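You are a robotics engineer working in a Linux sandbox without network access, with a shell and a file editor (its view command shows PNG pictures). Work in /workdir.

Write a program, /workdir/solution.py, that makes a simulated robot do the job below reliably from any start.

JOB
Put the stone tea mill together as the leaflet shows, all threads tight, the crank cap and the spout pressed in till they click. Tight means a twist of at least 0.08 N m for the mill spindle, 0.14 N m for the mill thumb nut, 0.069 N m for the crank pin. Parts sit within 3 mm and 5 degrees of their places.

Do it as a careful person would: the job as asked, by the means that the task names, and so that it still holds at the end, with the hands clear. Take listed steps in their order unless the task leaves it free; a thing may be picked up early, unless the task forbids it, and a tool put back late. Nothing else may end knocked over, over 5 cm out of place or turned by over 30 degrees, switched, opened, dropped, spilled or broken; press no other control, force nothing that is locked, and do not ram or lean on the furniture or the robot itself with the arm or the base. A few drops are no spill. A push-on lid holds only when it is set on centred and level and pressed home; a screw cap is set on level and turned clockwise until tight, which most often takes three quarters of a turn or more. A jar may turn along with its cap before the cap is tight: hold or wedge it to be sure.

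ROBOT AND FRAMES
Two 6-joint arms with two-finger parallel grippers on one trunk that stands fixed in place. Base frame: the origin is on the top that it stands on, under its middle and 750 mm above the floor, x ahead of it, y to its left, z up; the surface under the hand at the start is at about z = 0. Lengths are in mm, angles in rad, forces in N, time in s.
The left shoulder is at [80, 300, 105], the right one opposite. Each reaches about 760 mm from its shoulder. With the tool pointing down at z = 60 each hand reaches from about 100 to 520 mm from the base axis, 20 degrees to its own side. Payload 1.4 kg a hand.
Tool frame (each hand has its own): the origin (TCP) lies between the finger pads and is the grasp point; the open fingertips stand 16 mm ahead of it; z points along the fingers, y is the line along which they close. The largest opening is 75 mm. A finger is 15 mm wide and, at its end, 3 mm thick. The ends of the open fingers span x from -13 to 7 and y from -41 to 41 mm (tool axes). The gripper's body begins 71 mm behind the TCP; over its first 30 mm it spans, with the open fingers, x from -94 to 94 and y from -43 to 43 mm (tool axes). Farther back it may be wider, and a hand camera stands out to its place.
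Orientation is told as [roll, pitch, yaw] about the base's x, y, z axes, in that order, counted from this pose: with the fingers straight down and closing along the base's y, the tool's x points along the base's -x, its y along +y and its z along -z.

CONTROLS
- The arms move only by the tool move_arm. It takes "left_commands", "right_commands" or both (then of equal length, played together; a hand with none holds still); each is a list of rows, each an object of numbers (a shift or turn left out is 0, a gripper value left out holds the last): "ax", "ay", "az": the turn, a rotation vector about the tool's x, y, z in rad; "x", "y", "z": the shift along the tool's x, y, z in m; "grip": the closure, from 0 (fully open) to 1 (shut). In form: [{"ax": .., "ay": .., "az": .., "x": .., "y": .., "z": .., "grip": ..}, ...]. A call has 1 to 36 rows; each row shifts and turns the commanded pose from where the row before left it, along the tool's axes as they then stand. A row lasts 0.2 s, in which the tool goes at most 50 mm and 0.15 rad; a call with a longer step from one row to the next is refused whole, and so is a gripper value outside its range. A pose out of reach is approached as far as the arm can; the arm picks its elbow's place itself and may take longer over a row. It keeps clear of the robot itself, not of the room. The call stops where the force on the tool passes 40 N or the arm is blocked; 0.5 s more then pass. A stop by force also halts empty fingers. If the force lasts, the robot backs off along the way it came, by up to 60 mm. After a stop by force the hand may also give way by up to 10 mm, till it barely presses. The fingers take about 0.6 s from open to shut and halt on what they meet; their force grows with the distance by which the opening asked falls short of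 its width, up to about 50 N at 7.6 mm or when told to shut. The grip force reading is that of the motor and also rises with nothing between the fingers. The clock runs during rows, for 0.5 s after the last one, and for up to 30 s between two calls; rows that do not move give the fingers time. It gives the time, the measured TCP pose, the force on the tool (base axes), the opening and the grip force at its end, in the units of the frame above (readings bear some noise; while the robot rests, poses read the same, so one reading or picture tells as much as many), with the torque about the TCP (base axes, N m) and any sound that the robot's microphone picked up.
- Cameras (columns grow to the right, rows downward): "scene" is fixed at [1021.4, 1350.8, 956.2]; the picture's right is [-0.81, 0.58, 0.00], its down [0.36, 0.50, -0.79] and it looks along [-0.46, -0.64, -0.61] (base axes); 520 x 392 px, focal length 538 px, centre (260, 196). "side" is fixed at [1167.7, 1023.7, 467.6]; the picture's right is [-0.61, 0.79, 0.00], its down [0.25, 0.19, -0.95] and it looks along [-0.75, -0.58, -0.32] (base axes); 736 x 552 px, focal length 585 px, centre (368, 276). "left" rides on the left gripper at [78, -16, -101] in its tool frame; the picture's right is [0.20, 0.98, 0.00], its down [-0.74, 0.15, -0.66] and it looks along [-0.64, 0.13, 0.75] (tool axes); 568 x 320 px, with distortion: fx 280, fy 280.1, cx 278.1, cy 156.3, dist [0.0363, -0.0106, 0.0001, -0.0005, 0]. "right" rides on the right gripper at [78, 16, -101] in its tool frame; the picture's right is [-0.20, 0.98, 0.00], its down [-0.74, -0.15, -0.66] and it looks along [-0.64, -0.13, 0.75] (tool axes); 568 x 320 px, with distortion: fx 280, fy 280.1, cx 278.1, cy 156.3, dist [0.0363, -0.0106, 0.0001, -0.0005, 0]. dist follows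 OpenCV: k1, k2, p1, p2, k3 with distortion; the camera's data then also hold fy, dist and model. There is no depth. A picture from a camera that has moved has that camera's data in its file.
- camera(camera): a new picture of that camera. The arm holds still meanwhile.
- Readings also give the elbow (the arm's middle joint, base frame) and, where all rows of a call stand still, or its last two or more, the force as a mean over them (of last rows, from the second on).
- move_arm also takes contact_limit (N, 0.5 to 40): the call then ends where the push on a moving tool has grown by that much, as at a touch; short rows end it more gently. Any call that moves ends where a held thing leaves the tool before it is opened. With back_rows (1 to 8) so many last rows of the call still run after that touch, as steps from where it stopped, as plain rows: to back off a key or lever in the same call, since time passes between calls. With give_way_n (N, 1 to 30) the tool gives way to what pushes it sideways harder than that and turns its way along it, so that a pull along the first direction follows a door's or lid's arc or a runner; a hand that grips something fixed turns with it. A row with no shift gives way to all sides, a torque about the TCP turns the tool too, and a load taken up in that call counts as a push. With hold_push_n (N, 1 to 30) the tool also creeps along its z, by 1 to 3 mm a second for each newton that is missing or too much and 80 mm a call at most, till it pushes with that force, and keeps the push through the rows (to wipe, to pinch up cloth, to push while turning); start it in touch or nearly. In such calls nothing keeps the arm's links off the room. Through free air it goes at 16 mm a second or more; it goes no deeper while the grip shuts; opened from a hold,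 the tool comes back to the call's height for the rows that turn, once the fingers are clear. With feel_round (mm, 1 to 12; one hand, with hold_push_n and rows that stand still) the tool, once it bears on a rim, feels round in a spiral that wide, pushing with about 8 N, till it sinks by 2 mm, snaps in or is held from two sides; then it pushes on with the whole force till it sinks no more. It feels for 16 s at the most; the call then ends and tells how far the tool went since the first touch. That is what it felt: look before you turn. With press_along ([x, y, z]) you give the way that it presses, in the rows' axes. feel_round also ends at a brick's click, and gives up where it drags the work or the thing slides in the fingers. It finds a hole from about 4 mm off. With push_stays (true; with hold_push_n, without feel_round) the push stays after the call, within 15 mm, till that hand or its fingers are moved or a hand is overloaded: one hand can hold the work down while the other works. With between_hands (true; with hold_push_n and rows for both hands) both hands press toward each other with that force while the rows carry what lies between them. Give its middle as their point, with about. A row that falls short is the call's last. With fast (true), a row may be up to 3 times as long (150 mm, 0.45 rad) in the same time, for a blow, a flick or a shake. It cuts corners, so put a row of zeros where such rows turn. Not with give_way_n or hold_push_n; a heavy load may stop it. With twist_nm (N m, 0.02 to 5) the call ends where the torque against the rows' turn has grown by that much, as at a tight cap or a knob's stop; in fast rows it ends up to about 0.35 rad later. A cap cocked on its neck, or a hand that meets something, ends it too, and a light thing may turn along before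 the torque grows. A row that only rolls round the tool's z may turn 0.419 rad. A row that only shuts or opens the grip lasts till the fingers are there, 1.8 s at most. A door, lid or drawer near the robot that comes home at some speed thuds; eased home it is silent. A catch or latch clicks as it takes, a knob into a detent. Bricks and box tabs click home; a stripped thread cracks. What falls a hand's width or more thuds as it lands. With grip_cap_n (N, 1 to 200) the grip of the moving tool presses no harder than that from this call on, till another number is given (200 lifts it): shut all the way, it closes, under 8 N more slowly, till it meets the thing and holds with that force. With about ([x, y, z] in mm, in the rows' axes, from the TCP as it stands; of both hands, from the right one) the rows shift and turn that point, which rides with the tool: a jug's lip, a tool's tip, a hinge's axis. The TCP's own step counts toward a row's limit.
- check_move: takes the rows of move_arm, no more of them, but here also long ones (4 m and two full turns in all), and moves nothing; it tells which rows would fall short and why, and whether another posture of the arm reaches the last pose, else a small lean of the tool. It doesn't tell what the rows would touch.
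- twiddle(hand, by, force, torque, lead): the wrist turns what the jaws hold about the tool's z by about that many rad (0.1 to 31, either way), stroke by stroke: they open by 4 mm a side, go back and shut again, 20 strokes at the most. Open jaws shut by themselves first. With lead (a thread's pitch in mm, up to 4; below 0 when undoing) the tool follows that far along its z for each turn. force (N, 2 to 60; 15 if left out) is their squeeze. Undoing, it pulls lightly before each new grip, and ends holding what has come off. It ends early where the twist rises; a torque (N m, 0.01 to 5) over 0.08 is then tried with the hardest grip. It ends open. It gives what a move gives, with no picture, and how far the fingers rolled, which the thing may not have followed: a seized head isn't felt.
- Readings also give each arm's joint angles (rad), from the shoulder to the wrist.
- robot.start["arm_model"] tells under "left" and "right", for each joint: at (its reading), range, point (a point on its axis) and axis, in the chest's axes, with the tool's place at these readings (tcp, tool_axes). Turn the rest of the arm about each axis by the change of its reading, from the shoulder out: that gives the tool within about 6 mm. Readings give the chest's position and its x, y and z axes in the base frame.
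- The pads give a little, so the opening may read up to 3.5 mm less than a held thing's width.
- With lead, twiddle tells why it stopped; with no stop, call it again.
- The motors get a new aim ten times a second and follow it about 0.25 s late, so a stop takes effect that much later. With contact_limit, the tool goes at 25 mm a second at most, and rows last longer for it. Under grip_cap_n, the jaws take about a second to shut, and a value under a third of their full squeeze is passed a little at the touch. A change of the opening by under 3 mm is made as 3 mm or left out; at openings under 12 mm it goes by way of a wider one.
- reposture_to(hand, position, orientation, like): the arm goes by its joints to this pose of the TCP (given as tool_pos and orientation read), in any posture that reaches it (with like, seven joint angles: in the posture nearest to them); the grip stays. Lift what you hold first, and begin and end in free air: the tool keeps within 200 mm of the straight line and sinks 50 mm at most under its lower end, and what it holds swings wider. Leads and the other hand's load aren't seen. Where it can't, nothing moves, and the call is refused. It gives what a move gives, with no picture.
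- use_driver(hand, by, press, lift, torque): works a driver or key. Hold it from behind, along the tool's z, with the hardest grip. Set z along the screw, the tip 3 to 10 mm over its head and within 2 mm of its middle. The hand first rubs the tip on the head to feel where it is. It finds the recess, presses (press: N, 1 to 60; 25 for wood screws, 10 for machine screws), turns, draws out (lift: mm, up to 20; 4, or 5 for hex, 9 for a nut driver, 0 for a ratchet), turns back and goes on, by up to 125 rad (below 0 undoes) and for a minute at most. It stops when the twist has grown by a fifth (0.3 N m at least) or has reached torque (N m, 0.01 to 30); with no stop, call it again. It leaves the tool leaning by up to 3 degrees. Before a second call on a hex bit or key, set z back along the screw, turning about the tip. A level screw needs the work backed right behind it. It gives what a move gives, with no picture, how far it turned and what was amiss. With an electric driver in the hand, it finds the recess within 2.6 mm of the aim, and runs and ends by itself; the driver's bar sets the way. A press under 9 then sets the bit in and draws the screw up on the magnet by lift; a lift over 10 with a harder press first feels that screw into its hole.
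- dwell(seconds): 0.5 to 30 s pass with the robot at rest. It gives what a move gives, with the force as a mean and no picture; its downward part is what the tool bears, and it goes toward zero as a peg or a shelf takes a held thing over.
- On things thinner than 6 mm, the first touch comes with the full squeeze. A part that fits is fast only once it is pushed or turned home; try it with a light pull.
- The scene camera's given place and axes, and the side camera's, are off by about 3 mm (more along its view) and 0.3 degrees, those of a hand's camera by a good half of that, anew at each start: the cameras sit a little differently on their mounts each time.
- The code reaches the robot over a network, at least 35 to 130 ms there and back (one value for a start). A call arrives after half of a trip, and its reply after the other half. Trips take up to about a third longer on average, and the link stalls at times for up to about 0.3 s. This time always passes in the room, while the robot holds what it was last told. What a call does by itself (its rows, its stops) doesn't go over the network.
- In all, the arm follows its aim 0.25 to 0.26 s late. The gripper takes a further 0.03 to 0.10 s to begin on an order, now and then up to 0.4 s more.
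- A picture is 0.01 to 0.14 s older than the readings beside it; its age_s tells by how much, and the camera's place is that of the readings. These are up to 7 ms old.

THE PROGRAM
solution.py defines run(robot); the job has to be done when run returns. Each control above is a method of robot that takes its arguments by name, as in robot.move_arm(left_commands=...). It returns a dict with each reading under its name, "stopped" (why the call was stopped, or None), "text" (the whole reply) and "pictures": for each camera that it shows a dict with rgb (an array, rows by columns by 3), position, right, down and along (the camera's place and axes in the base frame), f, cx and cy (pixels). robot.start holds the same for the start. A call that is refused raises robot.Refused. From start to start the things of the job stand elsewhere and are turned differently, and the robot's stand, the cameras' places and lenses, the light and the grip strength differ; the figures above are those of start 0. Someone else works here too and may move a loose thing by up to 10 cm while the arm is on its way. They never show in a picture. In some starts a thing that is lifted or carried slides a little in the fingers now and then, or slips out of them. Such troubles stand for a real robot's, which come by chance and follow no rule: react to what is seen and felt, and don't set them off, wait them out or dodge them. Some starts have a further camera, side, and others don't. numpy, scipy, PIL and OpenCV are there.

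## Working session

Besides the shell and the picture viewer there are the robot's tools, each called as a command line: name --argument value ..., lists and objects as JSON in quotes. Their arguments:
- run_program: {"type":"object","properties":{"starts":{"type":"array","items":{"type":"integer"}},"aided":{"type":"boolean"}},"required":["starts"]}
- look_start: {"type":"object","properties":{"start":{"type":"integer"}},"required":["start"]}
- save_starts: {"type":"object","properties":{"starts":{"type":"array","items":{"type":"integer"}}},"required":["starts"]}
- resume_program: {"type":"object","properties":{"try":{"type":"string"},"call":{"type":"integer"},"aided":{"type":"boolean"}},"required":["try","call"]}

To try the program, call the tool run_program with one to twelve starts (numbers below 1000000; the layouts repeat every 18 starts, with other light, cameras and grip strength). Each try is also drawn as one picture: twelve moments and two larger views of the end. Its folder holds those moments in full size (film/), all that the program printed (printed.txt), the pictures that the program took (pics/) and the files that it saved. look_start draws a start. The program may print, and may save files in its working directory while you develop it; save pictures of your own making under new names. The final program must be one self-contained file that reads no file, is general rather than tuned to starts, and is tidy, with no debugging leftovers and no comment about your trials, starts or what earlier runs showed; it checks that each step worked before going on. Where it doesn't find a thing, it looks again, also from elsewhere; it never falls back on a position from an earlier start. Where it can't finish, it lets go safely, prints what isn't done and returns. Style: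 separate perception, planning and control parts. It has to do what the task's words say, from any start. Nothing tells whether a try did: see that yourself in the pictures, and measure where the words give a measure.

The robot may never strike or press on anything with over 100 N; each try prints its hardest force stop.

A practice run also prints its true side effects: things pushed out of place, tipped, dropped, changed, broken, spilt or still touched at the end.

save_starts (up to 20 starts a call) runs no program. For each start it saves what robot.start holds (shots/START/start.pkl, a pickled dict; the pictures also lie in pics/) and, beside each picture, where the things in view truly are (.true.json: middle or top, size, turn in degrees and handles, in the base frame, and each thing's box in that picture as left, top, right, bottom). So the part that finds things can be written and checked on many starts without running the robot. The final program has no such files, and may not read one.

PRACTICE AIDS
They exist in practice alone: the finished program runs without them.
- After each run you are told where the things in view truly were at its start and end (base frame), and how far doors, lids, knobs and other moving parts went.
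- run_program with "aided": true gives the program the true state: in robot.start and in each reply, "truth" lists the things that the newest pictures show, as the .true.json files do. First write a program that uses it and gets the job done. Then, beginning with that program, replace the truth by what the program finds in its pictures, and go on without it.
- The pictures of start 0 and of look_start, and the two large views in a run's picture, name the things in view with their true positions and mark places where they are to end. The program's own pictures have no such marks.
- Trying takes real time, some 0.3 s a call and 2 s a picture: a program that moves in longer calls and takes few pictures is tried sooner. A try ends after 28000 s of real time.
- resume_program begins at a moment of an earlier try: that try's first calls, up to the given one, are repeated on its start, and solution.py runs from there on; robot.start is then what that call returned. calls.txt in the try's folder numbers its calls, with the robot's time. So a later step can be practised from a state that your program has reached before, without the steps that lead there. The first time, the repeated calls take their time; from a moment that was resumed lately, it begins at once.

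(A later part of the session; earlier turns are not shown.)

```bash
cd /workdir; cat src/40_planning.py
```

```text
# ======================================================================================================
# Planning
# ======================================================================================================

@dataclass(frozen=True)
class Step:
    """One step of the leaflet. The heights clear, mouth and rest count from the part's seat."""

    name: str
    host: str           # what the part goes on
    seat: tuple         # its place in the host's frame
    width: float        # across the fingers
    tip: float          # the fingertips stay so far above its foot
    clear: float        # from this height it comes straight down
    mouth: float        # here the close fit begins
    rest: float = 0.0   # here it stops when only set on
    force: float = 35.0
    finish: str = ""
    weight: float = 0.0


STEPS = (
    Step("mill spindle", "mill base", (0, 0, 100), 13.7, 18, 30, 10.2, 6, 45, "screw"),
    Step("brass sleeve", "mill spindle", (0, 0, 0), 21.5, 16, 72, 45),
    Step("runner stone", "mill spindle", (0, 0, 0), 42.6, 33, 72, 40, force=200, finish="align", weight=5.9),
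    Step("mill thumb nut", "mill spindle", (0, 0, 46), 26, 2.5, 32, 13.3, 6, 35, "screw"),
    Step("crank pin", "crank", (-80.6, 0, 24), 11.8, 28, 30, 11, 6, 38, "screw"),
    Step("crank grip", "crank pin", (0, 0, 12.3), 23.6, 20, 66, 44),
    Step("crank cap", "crank pin", (0, 0, 56.1), 19.6, 2, 28, 9, 2, 30, "press"),
    Step("copper hopper", "runner stone", (0, 0, 31.1), 60, 29, 45, 15, force=25),
    Step("hopper lid", "copper hopper", (0, 0, 43), 19.6, 18, 25, 7, force=25),
    Step("powder bowl", "mill base", (124, 0, 12), 58, 17, 64, 5.5, force=30),
    Step("powder sieve", "powder bowl", (0, 0, 27.5), 58, 7.5, 25, 6, force=25),
    Step("bamboo spout", "mill base", (82.5, 0, 63.3), 22, 1.5, 26, 16, 2, 30, "press"),
)

PAD, TIP = np.array([-2.5, 0.0, 6.0]), np.array([1.0, 0.0, 15.2])
POLE = [(-30, 0, z, 65) for z in range(30, 700, 60)]
LEANS = np.arange(5, 56, 10) * DEG
AZIMUTHS = np.arange(-180, 180, 15) * DEG
LEAST_ROOM, LEAST_MARGIN = 3.0, 0.05


def hold(tip, lean):
    """The tool's pose in a part's frame, leaning over from -x, with the fingertips at the height tip."""
    height = tip + 9.2 * np.cos(lean) + (8.8 if lean > 0 else 1.8) * abs(np.sin(lean))
    return pose(turn((0, -lean, 0)) @ DOWN, (0, 0, height)) @ shift(*-PAD)


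def spins(angles):
    return np.array([upright(yaw=angle) for angle in angles])


def opening(step):
    return min(step.width + 24, FULL_GAP)


def release(step):
    return min(step.width + 14, FULL_GAP)


def arm_pose(arm, heading, radius, height, lean):
    """A tool's pose in the plane of the arm; the heading counts away from the robot's middle."""
    side = np.sign(arm.kinematics.base[1])
    return upright(*arm.kinematics.base, 0, side * heading) @ pose(turn((0, -lean, 0)) @ DOWN, (radius, 0, height))


def rest_pose(arm):
    return arm_pose(arm, 20 * DEG, 290, 330, 50 * DEG)


def lookouts(arm):
    """Poses high over the table from which the hand's camera looks down."""
    poses = []
    for place in ((230, 250, 22 * DEG), (280, 280, 30 * DEG), (280, 340, 42 * DEG), (280, 400, 55 * DEG),
                  (350, 400, 55 * DEG)):
        angles = arm.kinematics.solve(arm_pose(arm, 0, *place))[0]
        for wrist in itertools.product((-45, -25, 0, 25, 45), (-105, -80, -50, 0, 50, 80, 105)):
            poses.append(arm.kinematics.forward(angles + np.r_[0, 0, 0, 0, wrist] * DEG)[0])
    base = shift(*arm.kinematics.base)
    headings = spins(np.arange(-75, 76, 15) * DEG)[:, None]
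    return (base @ headings @ inverse(base) @ np.array(poses)).reshape(-1, 4, 4)


def table_points(arms, step=30):
    """Points spread over the table where an arm reaches."""
    x, y = np.mgrid[-20:700:step, -950:951:step].reshape(2, -1)
    radius = np.min([np.hypot(x - arm.kinematics.base[0], y - arm.kinematics.base[1]) for arm in arms], 0)
    return np.c_[x, y, 0 * x + 20.0][(radius > 100) & (radius < 620) & (np.hypot(x + 30, y) > 90)]


class Room:
    """What one arm has to keep clear of while the other rests. What it carries counts as part of the hand."""

    def __init__(self, scene, arm, other, ignore=()):
        self.arm = arm
        things = [thing for thing in scene.known if thing not in ignore]
        self.load = [carry(inverse(arm.pose) @ thing.pose, thing.corners) for thing in things
                     if thing.rides_on(arm.tool)]
        self.solids = [(thing.shape, inverse(thing.pose), carry(thing.pose, thing.middle), thing.size)
                       for thing in things if not thing.rides_on(arm.tool)]
        hand, parked = hand_spheres(FULL_GAP, other.mount[:3, 3])[:15], rest_pose(other)
        self.robot = np.vstack([POLE, other.kinematics.spheres(other.kinematics.solve(parked[None])[0])[0],
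                                np.c_[carry(parked, hand[:, :3]), hand[:, 3] + 10],
                                [(*parked[:3, 3], 60), (*other.kinematics.base, 60, 80)]])
        self.stand = np.array([(*arm.kinematics.base, z, 60) for z in (20, 70, 120)])

    def judge(self, tools, gap, carried=False):
        """For each pose: the room left round hand and arm (mm), and the joints' margin (rad)."""
        angles, margin = self.arm.tool.angles_for(tools)
        room, reached = np.zeros(len(tools)), np.flatnonzero(margin > -0.1)
        hand = hand_spheres(gap, self.arm.mount[:3, 3])
        hand = np.vstack([hand] + [np.c_[corners, np.zeros(len(corners))] for corners in self.load * carried])
        points = hand[:, :3] @ tools[reached, :3, :3].transpose(0, 2, 1) + tools[reached, None, :3, 3]
        links = self.arm.kinematics.spheres(angles[reached])
        points = np.concatenate([points, links[..., :3]], 1)
        radii = np.broadcast_to(np.r_[hand[:, 3], np.full(links.shape[1], 50.0)], points.shape[:2])
        free = points[..., 2] - radii
        for shape, to_local, middle, size in self.solids:
            near = np.nonzero(((points - middle) ** 2).sum(-1) < (size + radii + 30) ** 2)
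            if len(near[0]):
                local = carry(to_local, points[near])
                free[near] = np.minimum(free[near], np.min([s.distance(local) for s in shape], 0) - radii[near])
        bulk = np.r_[:15, len(hand):points.shape[1]]
        for spheres, own in ((self.robot, bulk), (self.stand, bulk[:15])):
            apart = np.linalg.norm(points[:, own, None] - spheres[:, :3], axis=-1) - spheres[:, 3]
            free[:, own] = np.minimum(free[:, own], apart.min(-1) - radii[:, own])
        room[reached] = free.min(1)
        return room, margin

    def cost(self, tools, gap, offsets):
        """How awkward each pose is, together with those that lie by the offsets above it and behind it."""
        shape, tools = tools.shape[:-2], tools.reshape(-1, 4, 4)
        cost, fit = np.full(len(tools), np.inf), np.arange(len(tools))
        least = np.full((2, len(tools)), np.inf)
        for rise, back in offsets:
            judged = self.judge(shift(z=rise) @ tools[fit] @ shift(z=-back), gap)
            least[:, fit] = np.minimum(least[:, fit], judged)
            fit = np.flatnonzero((least[0] >= LEAST_ROOM) & (least[1] >= LEAST_MARGIN))
        roll = self.arm.tool.angles_for(tools[fit])[0][:, 5]
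        cost[fit] = (4 / np.minimum(least[0, fit], 20)) ** 2 + (0.07 / least[1, fit]) ** 2 + 0.15 * roll ** 2
        return cost.reshape(shape)

    def route(self, goal, gap):
        """Ways through the joints' space to a pose, the best first, each as a list of true poses to pass."""
        start, ways = self.arm.pose, []
        for rise_from, rise_to in itertools.product((0, 70, 150, 250), repeat=2):
            stops = [start, self._raised(start, rise_from), self._raised(goal, rise_to), goal]
            if not any(stop is None for stop in stops):
                angles = self.arm.tool.angles_for(np.array(stops))[0]
                ways.append((np.abs(np.diff(angles, axis=0)).max(1).sum(), stops, angles))
        tight = []
        for _, stops, angles in sorted(ways, key=lambda way: way[0]):
            tools = np.array([self.arm.kinematics.forward(a + share * (b - a))[0] for a, b in zip(angles, angles[1:])
                              for share in np.linspace(0, 1, 2 + int(np.abs(b - a).max() / 0.05))])
            drift = (start - tools[0], goal - tools[-1])
            tools += drift[0] + np.linspace(0, 1, len(tools))[:, None, None] * (drift[1] - drift[0])
            room = self.judge(tools, gap, carried=True)[0]
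            from_ends = [np.linalg.norm(tools[:, :3, 3] - tools[end, :3, 3], axis=1) for end in (0, -1)]
            wanted = np.minimum(25, np.minimum(room[0] + 0.3 * from_ends[0], room[-1] + 0.3 * from_ends[1]) - 3)
            shortfall = (wanted - room).max()
            if shortfall <= 0:
                yield stops[1:]
            elif room.min() >= min(room[0] - 1, room[-1] - 1, 8):
                tight.append((shortfall, stops[1:]))
        yield from (stops for _, stops in sorted(tight, key=lambda way: way[0]))

    def backed(self, tool, most):
        """The pose drawn back along the fingers, as far as the arm reaches."""
        options = np.array([tool @ shift(z=-back) for back in np.linspace(most, 10, 7)])
        return options[np.argmax(np.r_[self.arm.tool.angles_for(options[:-1])[1] > LEAST_MARGIN, True])]

    def _raised(self, tool, rise):
        """The pose lifted, and tipped outward as far as the arm needs for that."""
        outward = unit(np.r_[tool[:2, 3] - self.arm.kinematics.base, 0])
        options = np.array([pose(turn(np.cross(outward, UP) * tip) @ tool[:3, :3], tool[:3, 3] + rise * UP)
                            for tip in np.arange(0, 0.9, 0.1)])
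        reached = np.flatnonzero(self.arm.tool.angles_for(options)[1] > LEAST_MARGIN)
        return tool if not rise else options[reached[0]] if len(reached) else None


@dataclass
class Transfer:
    """One carry of a part: the arm, the tool's pose in the part's frame, and where the part is put down on
    the way (None: it goes straight to its seat)."""

    cost: float
    arm: "Arm"
    grasp: np.ndarray
    stop: np.ndarray = None


class Planner:
    TAKE = ((0, 0), (0, 25), (0, 50), (30, 0))

    def __init__(self, scene, arms):
        self.scene, self.arms = scene, arms

    def room(self, arm, *ignore):
        other, = (one for one in self.arms if one is not arm)
        return Room(self.scene, arm, other, ignore)

    def viewpoint(self, points, seen, detail, active):
        """The arm and the pose whose picture adds most to how well (0 to 1) each point has been seen, and how
        well it shows each. detail is the wanted number of pixels to a millimetre."""
        options = []
        for arm in self.arms:
            tools = lookouts(arm)
            room, margin = self.room(arm).judge(tools, FULL_GAP)
            tools = tools[(room > 35) & (margin > 0.1)]
            cameras = tools @ arm.mount
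            quality = np.array([arm.lens.sharpness(camera, points) for camera in cameras]).clip(0, detail) / detail
            way = np.abs(arm.tool.angles_for(tools)[0] - arm.tool.angles).max(1) + 4 * (active not in (arm, None))
            gains = np.maximum(quality - seen, 0).sum(1) / (1 + way / 12)
            for k in np.argsort(-gains)[:12]:
                shown = quality[k] * self.scene.open_to(cameras[k, :3, 3], points)
                options.append((np.maximum(shown - seen, 0).sum() / (1 + way[k] / 12), arm, tools[k], shown))
        return max(options, key=lambda option: option[0])[1:]

    def seat(self, step):
        place = self.scene[step.host].pose @ shift(*step.seat)
        return upright(*place[:3, 3], yaw_of(self.scene["mill base"].pose))

    def _favour(self, arm):
        """The arm on the far side from the mill is less welcome."""
        return 0.5 * (arm.kinematics.base[1] * self.scene["mill base"].pose[1, 3] < 0)

    @staticmethod
    def _holds(step):
        """The tool's poses in a part's frame, their demerits, and the turns at which each is as good."""
        if step.name != "bamboo spout":
            return np.array([hold(step.tip, lean) for lean in LEANS]), (LEANS - 20 * DEG) ** 2, spins(AZIMUTHS)
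        ways = list(itertools.product((17, 22, 27), (0, np.pi), np.arange(-35, 36, 5) * DEG))
        return (np.array([upright(along, yaw=yaw) @ hold(step.tip, lean) for along, yaw, lean in ways]),
                np.array([0.04 * (along - 17) + lean ** 2 for along, _, lean in ways]), spins([0]))

    @staticmethod
    def _landings(step):
        """A part's poses over its seat in which it may be let go, and their demerits. The spout may be
        tipped sideways, as it rights itself in its notch."""
        if step.name != "bamboo spout":
            return spins(AZIMUTHS), 0 * AZIMUTHS
        tips = np.arange(-35, 36, 5) * DEG
        return (np.array([shift(z=11 * abs(np.sin(tip)) + 9 * np.cos(tip)) @ nudge([0, 0, 0, tip, 0, 0]) @ shift(z=-9)
                          for tip in tips]), 12 * tips ** 2)

    def _landing_costs(self, room, step, holds):
        landings, demerits = self._landings(step)
        offsets = ((0, 0), (step.clear / 3, 0), (step.clear, 0), (0, 25))
        return demerits + room.cost(self.seat(step) @ landings @ holds[:, None], release(step), offsets)

    def landing(self, step, arm):
        """The best pose over its seat for the part as the arm holds it; None if there is none."""
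        thing = self.scene[step.name]
        costs = self._landing_costs(self.room(arm), step, inverse(thing.local)[None])[0]
        costs += 0.15 * np.abs(AZIMUTHS) if step.finish == "align" else 0
        return self._landings(step)[0][costs.argmin()] if np.isfinite(costs.min()) else None

    def transfer(self, step):
        """The best way to take a part to its seat or, failing that, to a spot from where there is one."""
        thing = self.scene[step.name]
        holds, demerits, turns = self._holds(step)
        rooms = [self.room(arm, thing) for arm in self.arms]
        takes = np.array([room.cost(thing.pose @ turns @ holds[:, None], opening(step), self.TAKE) for room in rooms])
        sets = np.array([self._landing_costs(room, step, holds) + self._favour(room.arm) for room in rooms])
        takes, sets = takes + demerits[:, None], sets + demerits[:, None]
        total = takes[..., None] + sets[:, :, None]
        if step.finish == "align":
            total += 0.15 * np.abs(wrap(AZIMUTHS[:, None] - AZIMUTHS))
        a, h, t, _ = np.unravel_index(total.argmin(), total.shape)
        options = [Transfer(total.min(), self.arms[a], turns[t] @ holds[h])]
        if total.min() > sets.min() + 2.5:
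            options += itertools.islice(self._relays(step, rooms, takes, sets.min(2)), 6)
        best = min(options, key=lambda option: option.cost)
        if not np.isfinite(best.cost):
            raise Trouble(f"no arm can bring the {step.name} to its place")
        return best

    def free_spots(self, thing):
        """Places on the table with room for a thing, those nearest to the mill first."""
        spots = table_points(self.arms, 45) * (1, 1, 0)
        radius = np.min([np.linalg.norm(spots[:, :2] - arm.kinematics.base, axis=1) for arm in self.arms], 0)
        spots = spots[(radius > 190) & (radius < 400) & (spots[:, 0] > 140) & (spots[:, 0] < 430)]
        for other in self.scene.known:
            if other is not thing and not other.rides_on(thing):
                local = carry(inverse(other.pose), spots + 10 * UP)
                spots = spots[np.min([solid.distance(local) for solid in other.shape], 0) > thing.size + 25]
        return spots[np.argsort(np.linalg.norm(spots - self.scene["mill base"].pose[:3, 3], axis=1))]

    def _relays(self, step, rooms, takes, sets):
        """Carries that leave a part on the table, placed so that a second one reaches its seat."""
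        holds, _, turns = self._holds(step)
        firsts = takes.min(2)
        useful = np.isfinite(firsts) & (firsts <= np.sort(firsts, None)[:16].max())
        useful |= np.isfinite(sets) & (sets <= np.sort(sets, None)[:6].max())
        for spot in self.free_spots(self.scene[step.name]) if np.isfinite(firsts.min() + sets.min()) else ():
            stops = shift(*spot) @ spins(AZIMUTHS)
            costs = np.full((*useful.shape, len(stops)), np.inf)
            for room, cost, some in zip(rooms, costs, useful):
                cost[some] = room.cost(stops @ holds[some][:, None], opening(step), self.TAKE)
            second = (costs + sets[..., None]).min((0, 1))
            total = firsts[..., None] + costs + (second if len(turns) == 1 else second.min())
            a, h, s = np.unravel_index(total.argmin(), total.shape)
            if np.isfinite(total.min()):
                spin = turns[takes[a, h].argmin()]
                yield Transfer(total.min() + 1, self.arms[a], spin @ holds[h], stops[s] @ inverse(spin))

    def put_aside(self, step, arm):
        """A pose on the table to which the arm can bring the part that it holds."""
        thing, room = self.scene[step.name], self.room(arm)
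        stops = np.array([shift(*spot) for spot in self.free_spots(thing)])[:, None] @ spins(AZIMUTHS)
        costs = room.cost(stops @ inverse(thing.local), opening(step), self.TAKE)
        if not np.isfinite(costs.min()):
            raise Trouble(f"there is no room to put the {thing.name} down")
        return stops[np.unravel_index(costs.argmin(), costs.shape)]

    def poke(self, step):
        """The arm and the pose in which its shut fingertips stand on top of a part that is to be pressed in.
        On the spout they lie across both walls."""
        thing, options = self.scene[step.name], []
        point, azimuths = (0, 0, 16), AZIMUTHS
        if step.name == "bamboo spout":
            point, azimuths = (-3, 0, 12), np.array([-110, -100, -90, -80, -70, 70, 80, 90, 100, 110]) * DEG
        ways = list(itertools.product(azimuths, np.arange(5, 41, 5) * DEG, np.arange(-30, 31, 10) * DEG))
        tools = self.seat(step) @ shift(*point) @ np.array(
            [upright(yaw=azimuth) @ nudge([0, 0, 0, side, 0, 0]) @ pose(turn((0, -lean, 0)) @ DOWN) @ shift(*-TIP)
             for azimuth, lean, side in ways])
        demerits = np.array([3 * (lean - 20 * DEG) ** 2 + 3 * side ** 2 for _, lean, side in ways])
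        for arm in self.arms:
            costs = demerits + self.room(arm, thing).cost(tools, 0, ((4, 0), (20, 0), (20, 25)))
            options.append((costs.min() + self._favour(arm), arm, tools[costs.argmin()]))
        cost, arm, tool = min(options, key=lambda option: option[0])
        if not np.isfinite(cost):
            raise Trouble(f"no arm can press on the {thing.name}")
        return arm, tool

    def strokes(self, step):
        """The best way to turn a seated part: the arm, the lean, and the least and greatest azimuth."""
        thing, options = self.scene[step.name], []
        for arm in self.arms:
            room, place = self.room(arm, thing), thing.pose[:3, 3]
            x, y = place[:2] - arm.kinematics.base
            azimuths = np.arctan2(y, x) + np.arange(-95, 96, 5) * DEG
            for lean in np.arange(10, 51, 5) * DEG:
                tools = shift(*place) @ spins(azimuths) @ hold(step.tip, lean)
                fit = np.isfinite(room.cost(tools, step.width + 18, ((0, 0), (-step.rest / 2, 0), (8, 0))))
                fit &= np.isfinite(room.cost(tools[[len(tools) // 2]], step.width + 18, ((0, 35),)))
                ends = np.flatnonzero(np.diff(np.r_[0, fit, 0])).reshape(-1, 2)
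                bias = -1.4 * self._favour(arm) - 2 * lean
                options += [(azimuths[b - 1] - azimuths[a] + bias, arm, lean, azimuths[a + 1], azimuths[b - 2])
                            for a, b in ends if b - a > 8]
        if not options:
            raise Trouble(f"no arm can turn the {step.name}")
        return max(options, key=lambda option: option[0])[1:]
```

```bash
cd /workdir; cat src/50_control.py src/60_job.py
```

```text
# ======================================================================================================
# Control
# ======================================================================================================

class Arm:
    """One arm. Goals are true poses; the commands and readings behind them stay in here."""

    STIFFNESS = np.array([80, 80, 80, 10, 10, 10]) * 1000.0

    def __init__(self, robot, side, scene):
        self.robot, self.side = robot, side
        self.lift, self.lift_point, self.clicks = 0.0, PAD, 0
        self.reply = robot.start
        self.kinematics = Kinematics(robot.start, side)
        self.command = self._reading()
        self.tool = Tool(scene.estimate, self.kinematics, self.command)
        self.mount, self.pictures = inverse(self.command) @ picture_pose(robot.start["pictures"][side]), 1
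        self.camera = Frame(scene.estimate)
        self.camera.put(self.tool, self.mount, spread(1.5, 1.8, 0.004, 0.004))
        self.lens = View(robot.start["pictures"][side], self.camera, hand_shape(FULL_GAP))
        self.fingers = Thing(scene.estimate, "fingers", finger_shape(FULL_GAP))
        self.fingers.put(self.tool, np.eye(4), spread(0.2, 0.3, 0, 0))

    def sense(self, name):
        return np.array(self.reply[f"{self.side}_{name}"], float)

    def _reading(self):
        return pose(Rotation.from_euler("xyz", self.sense("orientation")).as_matrix() @ DOWN, self.sense("tool_pos"))

    @property
    def pose(self):
        return self.tool.pose

    @property
    def gap(self):
        return float(self.sense("finger_gap"))

    def view(self):
        picture = self.robot.camera(camera=self.side)["pictures"][self.side]
        self.pictures += 1
        self.mount = blend(self.mount, inverse(self._reading()) @ picture_pose(picture), 1 / self.pictures)
        self.tool.read(picture_pose(picture) @ inverse(self.mount))
        return View(picture, self.camera, hand_shape(self.gap))

    def _rows(self, commands):
        rows = []
        for before, after in zip([self.command] + commands, commands):
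            step = inverse(before) @ after
            values = np.r_[step[:3, 3] / 1000, turn_vector(step[:3, :3])]
            rows.append(dict(zip(("x", "y", "z", "ax", "ay", "az"), values.tolist())))
        return rows

    def attempt(self, commands, gaps=None, **options):
        """Send commanded poses, with finger openings by row number. Return why it stopped early, or None."""
        for first in range(0, len(commands), 36):
            batch = commands[first:first + 36]
            rows = self._rows(batch)
            for number, gap in (gaps or {}).items():
                if first <= number < first + 36:
                    rows[number - first]["grip"] = float(np.clip(1 - gap / FULL_GAP, 0, 1))
            self.reply = self.robot.move_arm(**{f"{self.side}_commands": rows}, **options)
            self.tool.read(self._reading())
            self.command = batch[-1]
            self.clicks += bool(re.search(r"heard:.*(click|snap)", self.reply["text"]))
            if self.reply["stopped"] or "out of reach" in self.reply["text"]:
                self.command = self.tool.reading
                return self.reply["stopped"] or "out of reach"
        return None

    def play(self, commands, gaps=None, **options):
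        why = self.attempt(commands, gaps, **options)
        if why:
            raise Trouble(f"the {self.side} arm stopped: {why}")

    def allows(self, commands):
        """Whether the robot would follow these commands all the way."""
        some = [commands[k] for k in np.unique(np.linspace(0, len(commands) - 1, 30).round().astype(int))]
        try:
            return "fall short" not in self.robot.check_move(**{f"{self.side}_commands": self._rows(some)})["text"]
        except self.robot.Refused:
            return True

    def open(self, gap):
        self.play([self.command], {0: gap})

    def close(self, force):
        self.play([self.command], {0: 0.0}, grip_cap_n=force)

    def _yield(self, angles, lift):
        """By how much the commands have to lead the joints for the hand to bear an upward force."""
        tool, points, axes = self.kinematics.forward(angles)
        return (np.cross(carry(tool, self.lift_point) - points, lift * UP) * axes).sum(1) / self.STIFFNESS

    def bearing(self, lift, point=None):
        """Commands by which the hand, where it is, takes up a weight (below 0: presses down) at a tool point."""
        angles = self.kinematics.solve(self.command)[0] - self._yield(self.tool.angles, self.lift)
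        self.lift, self.lift_point = lift, self.lift_point if point is None else point
        return straight(self.command, self.kinematics.forward(angles + self._yield(self.tool.angles, lift))[0], 8)

    def joint_path(self, stops):
        """Commands that pass the true poses, with the joints turning evenly in between."""
        angles = self.kinematics.solve(np.array([self.command] + [self.tool.reading_for(stop) for stop in stops]))[0]
        angles[1:] += [self._yield(row, self.lift) for row in angles[1:]]
        commands = []
        for a, b in zip(angles, angles[1:]):
            count = int(np.ceil(np.abs(b - a).max() / 0.14))
            while count:
                shares = np.r_[0, np.arange(count + 1) + 0.5, count + 1] / (count + 1)
                poses = [self.kinematics.forward(a + share * (b - a))[0] for share in shares]
                excess = max(max(length / 42, swing / 0.13) for length, swing in map(separation, poses, poses[1:]))
                if excess <= 1:
                    commands += poses[1:] if np.abs(b - a).max() > 0.005 else []
                    break
                count = int(np.ceil(count * excess))
        return commands or [self.command]

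    def command_for(self, goal):
        """The command that brings the hand to a true pose, if the arm lags behind it as it does now."""
        reading, wanted = self.tool.reading, self.tool.reading_for(goal)
        return pose(wanted[:3, :3] @ reading[:3, :3].T @ self.command[:3, :3],
                    self.command[:3, 3] + wanted[:3, 3] - reading[:3, 3])

    def go(self, goal, step=20.0, **options):
        """Move straight to a pose."""
        self.play(straight(self.command, self.command_for(goal), step), **options)

    def slide(self, offset, step=10.0, **options):
        self.play(straight(self.command, shift(*offset) @ self.command, step), **options)

    def settle(self, goal, point, across, along, tries=3):
        """Nudge the hand until a point of the tool is where it would be at the goal."""
        for _ in range(tries):
            miss = carry(goal, point) - carry(self.pose, point)
            if np.hypot(*miss[:2]) < across and abs(miss[2]) < along:
                break
            self.slide(miss * (1, 1, abs(miss[2]) > along))
# ======================================================================================================
# The job
# ======================================================================================================

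class Job:
    GOOD = 0.5
    SLIDE = np.array([2.0, 0.15, 2.5, 0.004, 0.04, 0.004])

    def __init__(self, robot):
        self.robot, self.scene = robot, Scene()
        self.arms = [Arm(robot, side, self.scene) for side in ("left", "right")]
        self.planner = Planner(self.scene, self.arms)
        self.mill, self.runner, self.crank = (self.scene[name] for name in ("mill base", "runner stone", "crank"))
        self.active = None

    # ---- looking -------------------------------------------------------------------------------------

    def calibrate(self, arm, view):
        """Fit the open fingers, which tells where the camera sits on the hand."""
        hand, view.hand, arm.fingers.shape = view.hand, None, finger_shape(arm.gap)
        self.scene.observe(view, [arm.fingers], 0.55)
        view.hand = hand

    def guesses(self, thing):
        """Allow for a slight chance move of a thing, and list the larger ones that it may have made."""
        if isinstance(thing.parent, Tool):
            thing.loosen(0.08 * self.SLIDE, shift(*PAD))
            return [partial(thing.loosen, self.SLIDE, shift(*PAD), np.r_[0, 0, 0, 0, swing, 0])
                    for swing in (0, 0.1, -0.1, 0.2, -0.2, 0.3, -0.3)]
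        if thing is self.crank:
            self.runner.loosen(spread(0, 0, 0, 0.02))
            return [partial(self.runner.loosen, spread(0, 0, 0, 0.05), None, np.r_[0, 0, 0, 0, 0, swing])
                    for swing in (0.1, -0.1, 0.22, -0.22, 0.34, -0.34)]
        thing.loosen(spread(0.5, 0.03, 0, 0.005 * (thing.name in TURNED)))
        return [partial(thing.loosen, spread(3.5, 0.1, 0, 0.03 * (thing.name in TURNED)))]

    def look(self, arm, *needed):
        """Take a picture and fit all that it shows; the needed things have to be found in it."""
        view = arm.view()
        guesses = {thing: self.guesses(thing) for thing in needed}
        self.scene.observe(view, [thing for thing in self.scene.in_view(view)
                                  if thing not in needed and not thing.rides_on(arm.tool)], self.GOOD)
        for thing in needed:
            held = thing.parent is arm.tool
            if self.scene.choose(view, thing, guesses[thing], 0.45) < (0.25 if held else 0.45):
                raise Trouble(f"the {thing.name} isn't where it was")
        return view

    def inspect(self, thing, *needed):
        """Look at a thing from a place that shows it well."""
        arm, tool, _ = self.planner.viewpoint(carry(thing.pose, thing.corners), 0, 1.5, self.active)
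        self.travel(arm, tool, FULL_GAP)
        return self.look(arm, thing, *needed)

    # ---- moving about --------------------------------------------------------------------------------

    def travel(self, arm, goal, gap=None):
        if self.active not in (None, arm):
            self.park()
        self.active = arm
        for stops in itertools.islice(self.planner.room(arm).route(goal, max(gap or 0, arm.gap)), 5):
            commands = arm.joint_path(stops)
            if arm.allows(commands):
                return arm.play(commands, {} if gap is None else {0: gap})
        raise Trouble(f"the {arm.side} arm has no clear way")

    def park(self):
        if self.active:
            self.travel(self.active, rest_pose(self.active))
        self.active = None

    def reach_for(self, arm, thing, grasp, gap):
        """Bring the open hand round a thing; grasp is the tool's pose in the thing's frame."""
        self.travel(arm, self.planner.room(arm).backed(thing.pose @ grasp, 70), gap)
        self.calibrate(arm, self.look(arm, thing))
        arm.go(thing.pose @ grasp @ shift(z=-26))
        self.look(arm, thing)
        arm.go(thing.pose @ grasp @ shift(z=-6))
        arm.go(thing.pose @ grasp)
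        arm.settle(thing.pose @ grasp, PAD, 1.3, 1.3, 2)

    def let_go(self, arm, gap):
        if arm.lift:
            arm.play(arm.bearing(0.0))
        arm.tool.load = 0.0
        arm.open(gap)
        arm.go(self.planner.room(arm).backed(arm.pose, 50), 15)

    # ---- carrying ------------------------------------------------------------------------------------

    def pick(self, step, arm, grasp):
        thing = self.scene[step.name]
        self.reach_for(arm, thing, grasp, opening(step))
        arm.close(step.force)
        if abs(arm.gap + 1 - step.width) > 4:
            raise Trouble(f"the fingers missed the {thing.name}")
        support, turned = thing.parent, thing.name in TURNED
        thing.hand_to(arm.tool, spread(0.4, 0.3, 0.01, 0))
        thing.loosen(np.array([0, 1.5, 0, 0.01, 0, 0.01]), shift(*PAD))
        thing.loosen(spread(0, 0, 0, 0.02 * turned))
        if support:
            support.loosen(spread(1.5, 0, 0, 0.02))
        arm.tool.load = step.weight / 6
        start, taut = arm.pose, arm.bearing(step.weight, carry(thing.local, (0, 0, thing.middle[2])))
        arm.play(taut + straight(taut[-1], shift(z=16) @ taut[-1], 4))
        arm.go(shift(z=30) @ start)
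        self.look(arm, thing)

    def put_down(self, step, arm, stop):
        """Leave the held part on the table."""
        thing = self.scene[step.name]
        self.travel(arm, shift(z=30) @ stop @ inverse(thing.local))
        self.look(arm, thing)
        arm.go(shift(z=8) @ stop @ inverse(thing.local))
        arm.slide((-3 - thing.pose[2, 3]) * UP, 4)
        thing.put(None, upright(*thing.pose[:2, 3], 0, yaw_of(thing.pose)),
                  spread(2.5, 0.3, 0.002, 0.03 * (thing.name in TURNED)))
        self.let_go(arm, release(step))

    def set_on(self, step, arm, landing):
        """Lower the held part onto its seat. Where it stops at the mouth, probe to either side."""
        thing, host = self.scene[step.name], self.scene[step.host]

        def goal(height, aside=0.0):
            tool = shift(z=height) @ self.planner.seat(step) @ landing @ inverse(thing.local)
            return shift(*aside * unit(tool[:3, 0] * (1, 1, 0))) @ tool

        def line_up(tool, tolerance):
            arm.go(tool)
            arm.settle(tool, thing.local[:3, 3], tolerance, 2.5)

        def height():
            return (thing.pose - self.planner.seat(step) @ landing)[2, 3]

        self.travel(arm, goal(step.clear))
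        self.look(arm, thing, self.mill, *[host] * (host is self.crank))
        if step.clear > step.mouth + 20:
            line_up(goal(step.clear - 4), 2.0)
        for aside in (0, 0, 1.5, -1.5, 3, -3):
            line_up(goal(step.mouth + 6), 1.5)
            self.look(arm, thing, *[host] * (host is self.crank))
            line_up(goal(step.mouth + 3, aside), 0.7)
            arm.slide((step.mouth - 8 - height()) * UP, 3)
            if height() < step.mouth - 2.2:
                break
        else:
            raise Trouble(f"the {thing.name} doesn't go on the {host.name}")
        arm.slide((step.rest - 4 - height()) * UP, 6)
        thing.hand_to(host, spread(0.7, 1.5, 0.015, 0.01 * (thing.name in TURNED)))
        self.let_go(arm, release(step))

    def misfit(self, step):
        """How far a part lies beside its seat and above it, and how much it tilts."""
        here = inverse(self.planner.seat(step)) @ self.scene[step.name].pose
        return np.hypot(*here[:2, 3]), here[2, 3], tilt_of(here)

    def bring(self, step):
        """Take a part to its seat, by way of the table where no single grasp serves."""
        thing = self.scene[step.name]
        for _ in range(3):
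            transfer = self.planner.transfer(step)
            arm = transfer.arm
            self.pick(step, arm, transfer.grasp)
            landing = self.planner.landing(step, arm) if transfer.stop is None else None
            if landing is not None:
                self.set_on(step, arm, landing)
                if tilt_of(landing) > 0.05:
                    thing.put(thing.parent, shift(*step.seat), np.array([1.5, 1.5, 1.5, 0.05, 0.02, 0.04]))
                return self.look(arm, thing)
            self.put_down(step, arm, self.planner.put_aside(step, arm) if transfer.stop is None else transfer.stop)
        raise Trouble(f"the {thing.name} doesn't get to its place")

    # ---- turning and pressing ------------------------------------------------------------------------

    @staticmethod
    def arc(arm, place, grasp, start, end, angle=0.14):
        """Commands that swing the hand round the upright axis through a place."""
        lag = (arm.command - arm.tool.reading)[2, 3]
        azimuths = np.linspace(start, end, 2 + int(abs(end - start) / angle))[1:]
        return [shift(z=lag) @ arm.tool.reading_for(upright(*place, azimuth) @ grasp) for azimuth in azimuths]

    def screw(self, step):
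        thing = self.scene[step.name]
        arm, lean, low, high = self.planner.strokes(step)
        gap, grasp = step.width + 18, hold(step.tip, lean)

        def tool(azimuth):
            return upright(*thing.pose[:3, 3], azimuth) @ grasp

        def azimuth():
            return low + wrap(yaw_of(arm.pose @ inverse(grasp)) - low + 0.5) - 0.5

        self.reach_for(arm, thing, inverse(thing.pose) @ tool((low + high) / 2), gap)
        start, firm = (low + high) / 2, 0
        for count in range(45):
            end = max(low, start - 0.45) if firm else low
            arm.close(step.force)
            why = arm.attempt([arm.command] + self.arc(arm, thing.pose[:3, 3], grasp, start, end),
                              **({} if firm else dict(twist_nm=0.12)))
            twist, turned = arm.sense("ft_torque")[2], start - azimuth()
            firm = firm + 1 if why or twist > 0.13 else 0
            if not firm:
                thing.nominal = shift(z=-0.9 * turned / (2 * np.pi)) @ thing.nominal
            if count % 4 == 0 or firm:
                thing.loosen(spread(0.3, 0.5, 0.005, 0))
                self.look(arm, *[self.crank] * (thing.parent is self.crank))
            if firm >= 3:
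                return self.let_go(arm, release(step))
            arm.open(gap)
            start = min(high, azimuth() + 0.45) if firm else high
            arm.play(straight(arm.command, arm.command_for(tool(azimuth())))
                     + self.arc(arm, thing.pose[:3, 3], grasp, azimuth(), start, 0.25), fast=True)
            arm.settle(tool(start), PAD, 2.2, 1.5, 1)
        raise Trouble(f"the {thing.name} doesn't get tight")

    def crank_miss(self):
        return wrap(yaw_of(self.mill.pose) - yaw_of(self.runner.pose))

    def align(self, step):
        """Turn the runner by its hub until the crank points away from the spout."""
        for _ in range(6):
            self.inspect(self.crank)
            miss = self.crank_miss()
            if abs(miss) < 2.5 * DEG:
                return
            arm, lean, low, high = self.planner.strokes(step)
            swing, middle, grasp = np.clip(miss, low - high, high - low), (low + high) / 2, hold(step.tip, lean)
            start, place = np.clip(middle, low - min(swing, 0), high - max(swing, 0)), self.runner.pose[:3, 3]
            self.reach_for(arm, self.runner, inverse(self.runner.pose) @ upright(*place, middle) @ grasp, opening(step))
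            arm.play([arm.command] + self.arc(arm, place, grasp, middle, start))
            arm.close(45)
            arm.play(self.arc(arm, place, grasp, start, start + swing))
            arm.open(opening(step))
            arm.play(self.arc(arm, place, grasp, start + swing, middle))
            self.runner.loosen(spread(0.3, 0.2, 0.003, 0.05), twist=np.r_[0, 0, 0, 0, 0, 0.93 * swing])
            self.let_go(arm, opening(step))
        raise Trouble("the crank doesn't turn")

    def press(self, step):
        """Push a part home with the shut fingertips, harder and harder until it clicks."""
        thing = self.scene[step.name]
        arm, tool = self.planner.poke(step)
        tool = inverse(self.planner.seat(step)) @ tool
        self.travel(arm, self.planner.room(arm).backed(shift(z=20) @ self.planner.seat(step) @ tool, 25), 0.0)
        self.look(arm, thing)
        arm.go(shift(z=14) @ self.planner.seat(step) @ tool)
        arm.settle(shift(z=14) @ self.planner.seat(step) @ tool, TIP, 1.0, 3)
        arm.go(self.planner.seat(step) @ tool, 5)
        clicks = arm.clicks
        for force in range(4, 37, 4):
            if arm.attempt(arm.bearing(-force, TIP)) or arm.clicks > clicks:
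                break
        arm.play(arm.bearing(0.0))
        arm.slide(20 * UP)
        arm.go(self.planner.room(arm).backed(arm.pose, 30))
        if arm.clicks == clicks:
            raise Trouble(f"the {thing.name} doesn't click")

    # ---- the steps -----------------------------------------------------------------------------------

    def fit(self, step):
        self.bring(step)
        if step.finish:
            getattr(self, step.finish)(step)

    def rise(self):
        for arm in self.arms:
            arm.play(straight(arm.command, rest_pose(arm)))
```

```bash
cd /workdir; cat dev/harness.py dev/dv.py dev/ed.py dev/lg.sh tmp/p1.py; cat solution.py; ls runs shots | head -60; nproc; free -g
```

```text
"""dev harness: logging, overlays, state saving around lib.Job"""
from dv import *
import lib,traceback,copy
class Spy:
    def __init__(s,r,n=0): s.r=r; s.start=r.start; s.Refused=r.Refused; s.truth={}; s.n=n; s.t=r.start['t']; s.note(r.start)
    def note(s,rep):
        s.t=rep.get('t',s.t)
        for t in rep.get('truth') or []: s.truth[t['name']]=t
    def __getattr__(s,n):
        f=getattr(s.r,n)
        def call(**kw):
            s.n+=1; rep=f(**kw); s.note(rep)
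            if n=='check_move' and 'fall short' in rep['text']: log('   CHECK',rep['text'][:300].replace('\n',' | '))
            return rep
        return call
LOG=None; G={}
def log(*a,show=False):
    global LOG
    if LOG is None: LOG=open('log.txt','a')
    print(*a,file=LOG,flush=True)
    if show: print(*a)
def caller(depth=2):
    names=[f.name for f in traceback.extract_stack()[:-depth] if f.filename.endswith('lib.py') and f.name not in('play','attempt','fit','run')]
    return '.'.join(names[-2:])
def f1(v,n=1): return '('+','.join('%.*f'%(n,x) for x in v)+')'
_attempt=Arm.attempt
def attempt(a,commands,gaps=None,**o):
    why=_attempt(a,commands,gaps,**o); r=a.reply; job=G['job']; lag=a.tool.reading[:3,3]-commands[-1][:3,3]
    extra=[l for l in r['text'].split('\n') if not re.match(r'(t|left_[\w ]+|right_[\w ]+|chest \w+):|(left|right) joints allow',l) and l.strip()]
    rel=''
    st=G.get('step')
    if st and job.scene[st.name].known and job.scene[st.host].known:
        th=job.scene[st.name]; D=inverse(job.planner.seat(st))@th.pose
        if th.parent is a.tool and np.abs(D[:2,3]).max()<20: rel=' rel'+f1(D[:3,3])+f1(D[:2,2]/DEG)
    log('%4d %6.1f %s %-20s n%-2d p%s lag%s F%s Tz%.2f g%.1f/%.0f%s %s %s'%(a.robot.n,r['t'],a.side[0],caller(),len(commands),f1(a.pose[:3,3],0),f1(lag),f1(a.sense('ft_force'),0),a.sense('ft_torque')[2],a.gap,a.sense('gripper_force'),rel,why or '',' | '.join(extra)[:260]))
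    return why
Arm.attempt=attempt
_observe=Scene.observe
def observe(sc,view,things,least=.4):
    t0=time.process_time(); P={t:t.pose for t in things}; C=view.camera.pose
    sh=_observe(sc,view,things,least); job=G['job']; n=job.robot.n
    if things and things[0].name=='fingers':
        if sh and min(sh.values())<.55: log('        fingers',short(sh))
        return sh
    moved=' '.join('%s%s'%(t.name.split()[-1],f1((t.pose-P[t])[:3,3])) for t in things if np.abs((t.pose-P[t])[:3,3]).max()>1.5)
    log('%4d        look %-16s cam%s %s %s cpu%.1f'%(n,caller(),f1((view.camera.pose-C)[:3,3]),short(sh),moved,time.process_time()-t0))
    G['last']=(n,view,things)
    if G.get('draw',True):
        os.makedirs('v',exist_ok=True)
        cv2.imwrite(f'v/{n:04d}.jpg',overlay(sc,view,things,label=f'{n} {caller()}'))
    if G.get('dump',True):
        os.makedirs('d',exist_ok=True); pickle.dump((sc,view),open(f'd/{n:04d}.pkl','wb'))
    return sh
Scene.observe=observe
def start_number(): return int(re.search(r'start(\d+)',os.getcwd()).group(1))
def save(job,name):
    r=job.robot; job.robot=None; reps=[a.reply for a in job.arms]
    for a in job.arms: a.robot=None; a.reply={k:v for k,v in a.reply.items() if k!='pictures'}
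    pickle.dump((r.n,job),open(f'{name}.state','wb'))
    job.robot=r
    for a,rep in zip(job.arms,reps): a.robot=r; a.reply=rep
    log('SAVED',name,'call',r.n,'t',r.t)
def load(robot,path):
    n,job=pickle.load(open(path,'rb')); job.robot=Spy(robot,n)
    for a in job.arms: a.robot=job.robot
    for t in job.scene.things.values(): reshape(t)
    G['job']=job; return job
def fresh(robot,seeded=True):
    job=G['job']=Job(Spy(robot))
    if seeded: seed(job.scene,shot_truth(start_number()%18),2.0)
    return job
def report(job,st):
    th=job.scene[st.name]; D=inverse(job.mill.pose)@th.pose; t=job.robot.truth.get(st.name)
    log('DONE %s call %d t %.0f in mill %s tilt %.1f yaw %.0f misfit %s | truth %s'%(st.name,job.robot.n,job.robot.t,f1(D[:3,3]),tilt_of(D)/DEG,yaw_of(D)/DEG,f1(np.array(job.misfit(st))*(1,1,1/DEG)),t and (t['centre'],t['tilt'],t['yaw'])),show=True)
def steps(job,which):
    for k in which:
        st=G['step']=STEPS[k]; log('=====',k,st.name)
        try: job.fit(st)
        except Trouble as e:
            log('TROUBLE',st.name,e,'call',job.robot.n,show=True); save(job,'trouble'); return False
        report(job,st); save(job,f's{k}')
    return True
"""dev helpers around lib"""
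import sys,pickle,glob,json,time,re,os
from lib import *
np.set_printoptions(precision=2,suppress=True,linewidth=170)
def nat(s): return [int(t) if t.isdigit() else t for t in re.split(r'(\d+)',s)]
HEIGHT={'mill base':110,'peg board':20,'mill spindle':59.3,'brass sleeve':40,'runner stone':46,'mill thumb nut':17,'crank pin':65,'crank grip':44,'crank cap':16,'copper hopper':50,'hopper lid':33,'powder bowl':34,'powder sieve':18,'bamboo spout':18,'paper cup':146}
def true_pose(t):
    T=upright(*t['centre'],np.radians(t['yaw']))@shift(z=-HEIGHT[t['name']]/2)
    return T@shift({'mill base':-40,'runner stone':22.5}.get(t['name'],0))
def shot_truth(k):
    T={}
    for f in glob.glob(f'/workdir/shots/{k}/pics/*.true.json'):
        for t in json.load(open(f))['things']: T[t['name']]=t
    return T
def seed(scene,truth,sig=1.0,noise=0,rng=None):
    for n,t in truth.items():
        if n in SHAPES and n not in PEGS:
            T=true_pose(t); T[2,3]=0
            if noise: T[:2,3]+=rng.normal(0,noise,2)
            scene[n].put(None,T,spread(max(sig,noise),.3,.002,.015 if n in('mill base','peg board','runner stone','bamboo spout') else 0))
    for n,p in PEGS.items(): scene[n].put(scene['peg board'],shift(*p),spread(.4,.1,.005,0))
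def overlay(scene,view,things=None,scale=2,label='',gamma=.8,crop=None):
    things=things or [t for t in scene.things.values() if t.known]
    im=cv2.resize((255*(view.rgb[:,:,::-1]/255.)**gamma).astype(np.uint8),None,fx=scale,fy=scale,interpolation=cv2.INTER_CUBIC)
    for t,e in scene.edges(view,things).items():
        if len(e)==0: continue
        m,c=e.measure(view,.45)
        for u,ok in zip(e.pixels,(c>0)&(np.abs(m)<.9)):
            cv2.circle(im,tuple(np.round(((u+.5)*scale-.5)*16).astype(int).tolist()),13,(0,255,0) if ok else (0,0,255),-1,cv2.LINE_AA,4)
    if crop: im=im[int(crop[1]*scale):int(crop[3]*scale),int(crop[0]*scale):int(crop[2]*scale)].copy()
    cv2.putText(im,label,(4,16),0,.5,(0,255,255),1); return im
def tile(ims,cols):
    h=max(i.shape[0] for i in ims);w=max(i.shape[1] for i in ims)
    ims=[cv2.copyMakeBorder(i,0,h-i.shape[0],0,w-i.shape[1],0) for i in ims]
    while len(ims)%cols: ims.append(np.zeros_like(ims[0]))
    return np.vstack([np.hstack(ims[i:i+cols]) for i in range(0,len(ims),cols)])
class Fake:
    def __init__(s,k): s.start=pickle.load(open(f'/workdir/shots/{k}/start.pkl','rb'))
    def camera(s,camera): return {'pictures':{camera:s.pic}}
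def short(sh): return ' '.join('%s=%.2f'%(t.name.split()[-1],v) for t,v in sh.items())
def dpose(A,B):
    D=inverse(A)@B; return np.r_[D[:3,3],turn_vector(D[:3,:3])/DEG]
def reshape(t):
    n=Thing(Filter(),t.name,SHAPES.get(t.name.rstrip(' 0123456789'),t.shape)); t.shape,t.corners,t.middle,t.size=n.shape,n.corners,n.middle,n.size
def upgrade(sc):
    for n in SHAPES:
        if n not in sc.things:
            sc.things[n]=Thing(sc.estimate,n,SHAPES[n])
            if n=='crank': sc[n].put(sc['runner stone'],np.eye(4),np.zeros(6))
    for t in sc.things.values(): reshape(t)
def dump(run,n):
    sc,v=pickle.load(open(f'/workdir/runs/{run}/d/{n:04d}.pkl','rb')); upgrade(sc)
    if v.hand: v.hand=[Hull(BLACK,h.corners) for h in v.hand]
    return sc,v
"""tiny editing helpers"""
class File:
    def __init__(s,p): s.p='/workdir/'+p; s.t=open(s.p).read()
    def rep(s,a,b,n=1):
        assert s.t.count(a)>=1,('missing',a[:70]); assert n==0 or s.t.count(a)==n,('count',s.t.count(a),a[:70]); s.t=s.t.replace(a,b); return s
    def between(s,a,b,new):
        i=s.t.index(a); j=s.t.index(b,i+len(a)) if b else len(s.t); s.t=s.t[:i]+new+s.t[j:]; return s
    def save(s): open(s.p,'w').write(s.t)
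#!/bin/bash
# lg.sh RUN FROM TO : log lines by call number
awk -v a=${2:-0} -v b=${3:-99999} '{n=$1+0; if(n>0) c=n; if(c>=a&&c<=b) print}' /workdir/runs/$1/log.txt | sed -E 's/left_mean force.*//; s/ +/ /g; s/ cpu[0-9.]+//' | cut -c1-${4:-200}
import sys; sys.path.insert(0,'dev')
from dv import *
def lean_roll(arm,T):
    q,m=arm.tool.angles_for(T[None]); return '%2.0f/%4.0f'%(np.degrees(np.arccos(-T[2,2])),np.degrees(q[0,5]))
only=[int(x) for x in sys.argv[1].split(',')] if sys.argv[1]!='all' else range(12)
for k in map(int,sys.argv[2:]):
    r=Fake(k); job=Job(r); sc=job.scene; P=job.planner; seed(sc,shot_truth(k))
    for a in job.arms: a.tool.read(rest_pose(a))
    for i,st in enumerate(STEPS):
        th=sc[st.name]; host=sc[st.host]; line='%2d %-15s'%(k,st.name); t0=time.process_time()
        if i in only:
          try:
            for leg in range(3):
                t=P.transfer(st); a=t.arm; line+=' %s cost %.1f pick %s'%(a.side[0],t.cost,lean_roll(a,th.pose@t.grasp))
                if st.name=='bamboo spout': line+=' x%.0f lean%.0f'%(carry(t.grasp,PAD)[0],np.degrees(np.arcsin(-t.grasp[2,0])))
                if t.stop is None: break
                line+=' -> stop %s yaw %.0f;'%(t.stop[:2,3].round(),yaw_of(t.stop)/DEG); th.put(None,t.stop,np.zeros(6))
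            th.put(a.tool,inverse(t.grasp),np.zeros(6)); L=P.landing(st,a)
            line+=' set %s tilt %.0f'%(lean_roll(a,P.seat(st)@L@t.grasp),tilt_of(L)/DEG)
            if st.finish=='align': line+=' yaw %.0f'%(yaw_of(L)/DEG)
          except Trouble as e: line+=' '+str(e)
        th.put(host,inverse(host.pose)@P.seat(st),np.zeros(6))
        if i not in only: continue
        try:
            if st.finish in('screw','align'):
                a,l,a0,a1=P.strokes(st); line+='  | turn %s lean %.0f span %.0f'%(a.side[0],l/DEG,(a1-a0)/DEG)
            if st.finish=='press':
                a,T=P.poke(st); line+='  | poke %s %s side %.0f'%(a.side[0],lean_roll(a,T),np.degrees(np.arcsin(T[2,1])))
        except Trouble as e: line+=str(e)
        print(line,' cpu %.1f'%(time.process_time()-t0),flush=True)
import sys; sys.path.insert(0,'/workdir/dev')
from harness import *
def run(robot):
    job=fresh(robot); job.rise(); k=start_number()
    if k in (0,12): steps(job,range(11))
    if k==7: steps(job,[9,10,11])
    if k==13: steps(job,[11])
runs:
002_start1
003_start1
004_start1
005_start1
005_start5
006_start1
007_start0
008_start0
009_start0
010_start0
011_start0
011_start1
011_start7
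012_start0
012_start12
012_start13
012_start7

shots:
0
1
10
11
12
13
14
15
16
17
2
3
4
5
6
7
8
9
2
               total        used        free      shared  buff/cache   available
Mem:               3           0           3           0           0           3
Swap:              0           0           0
```

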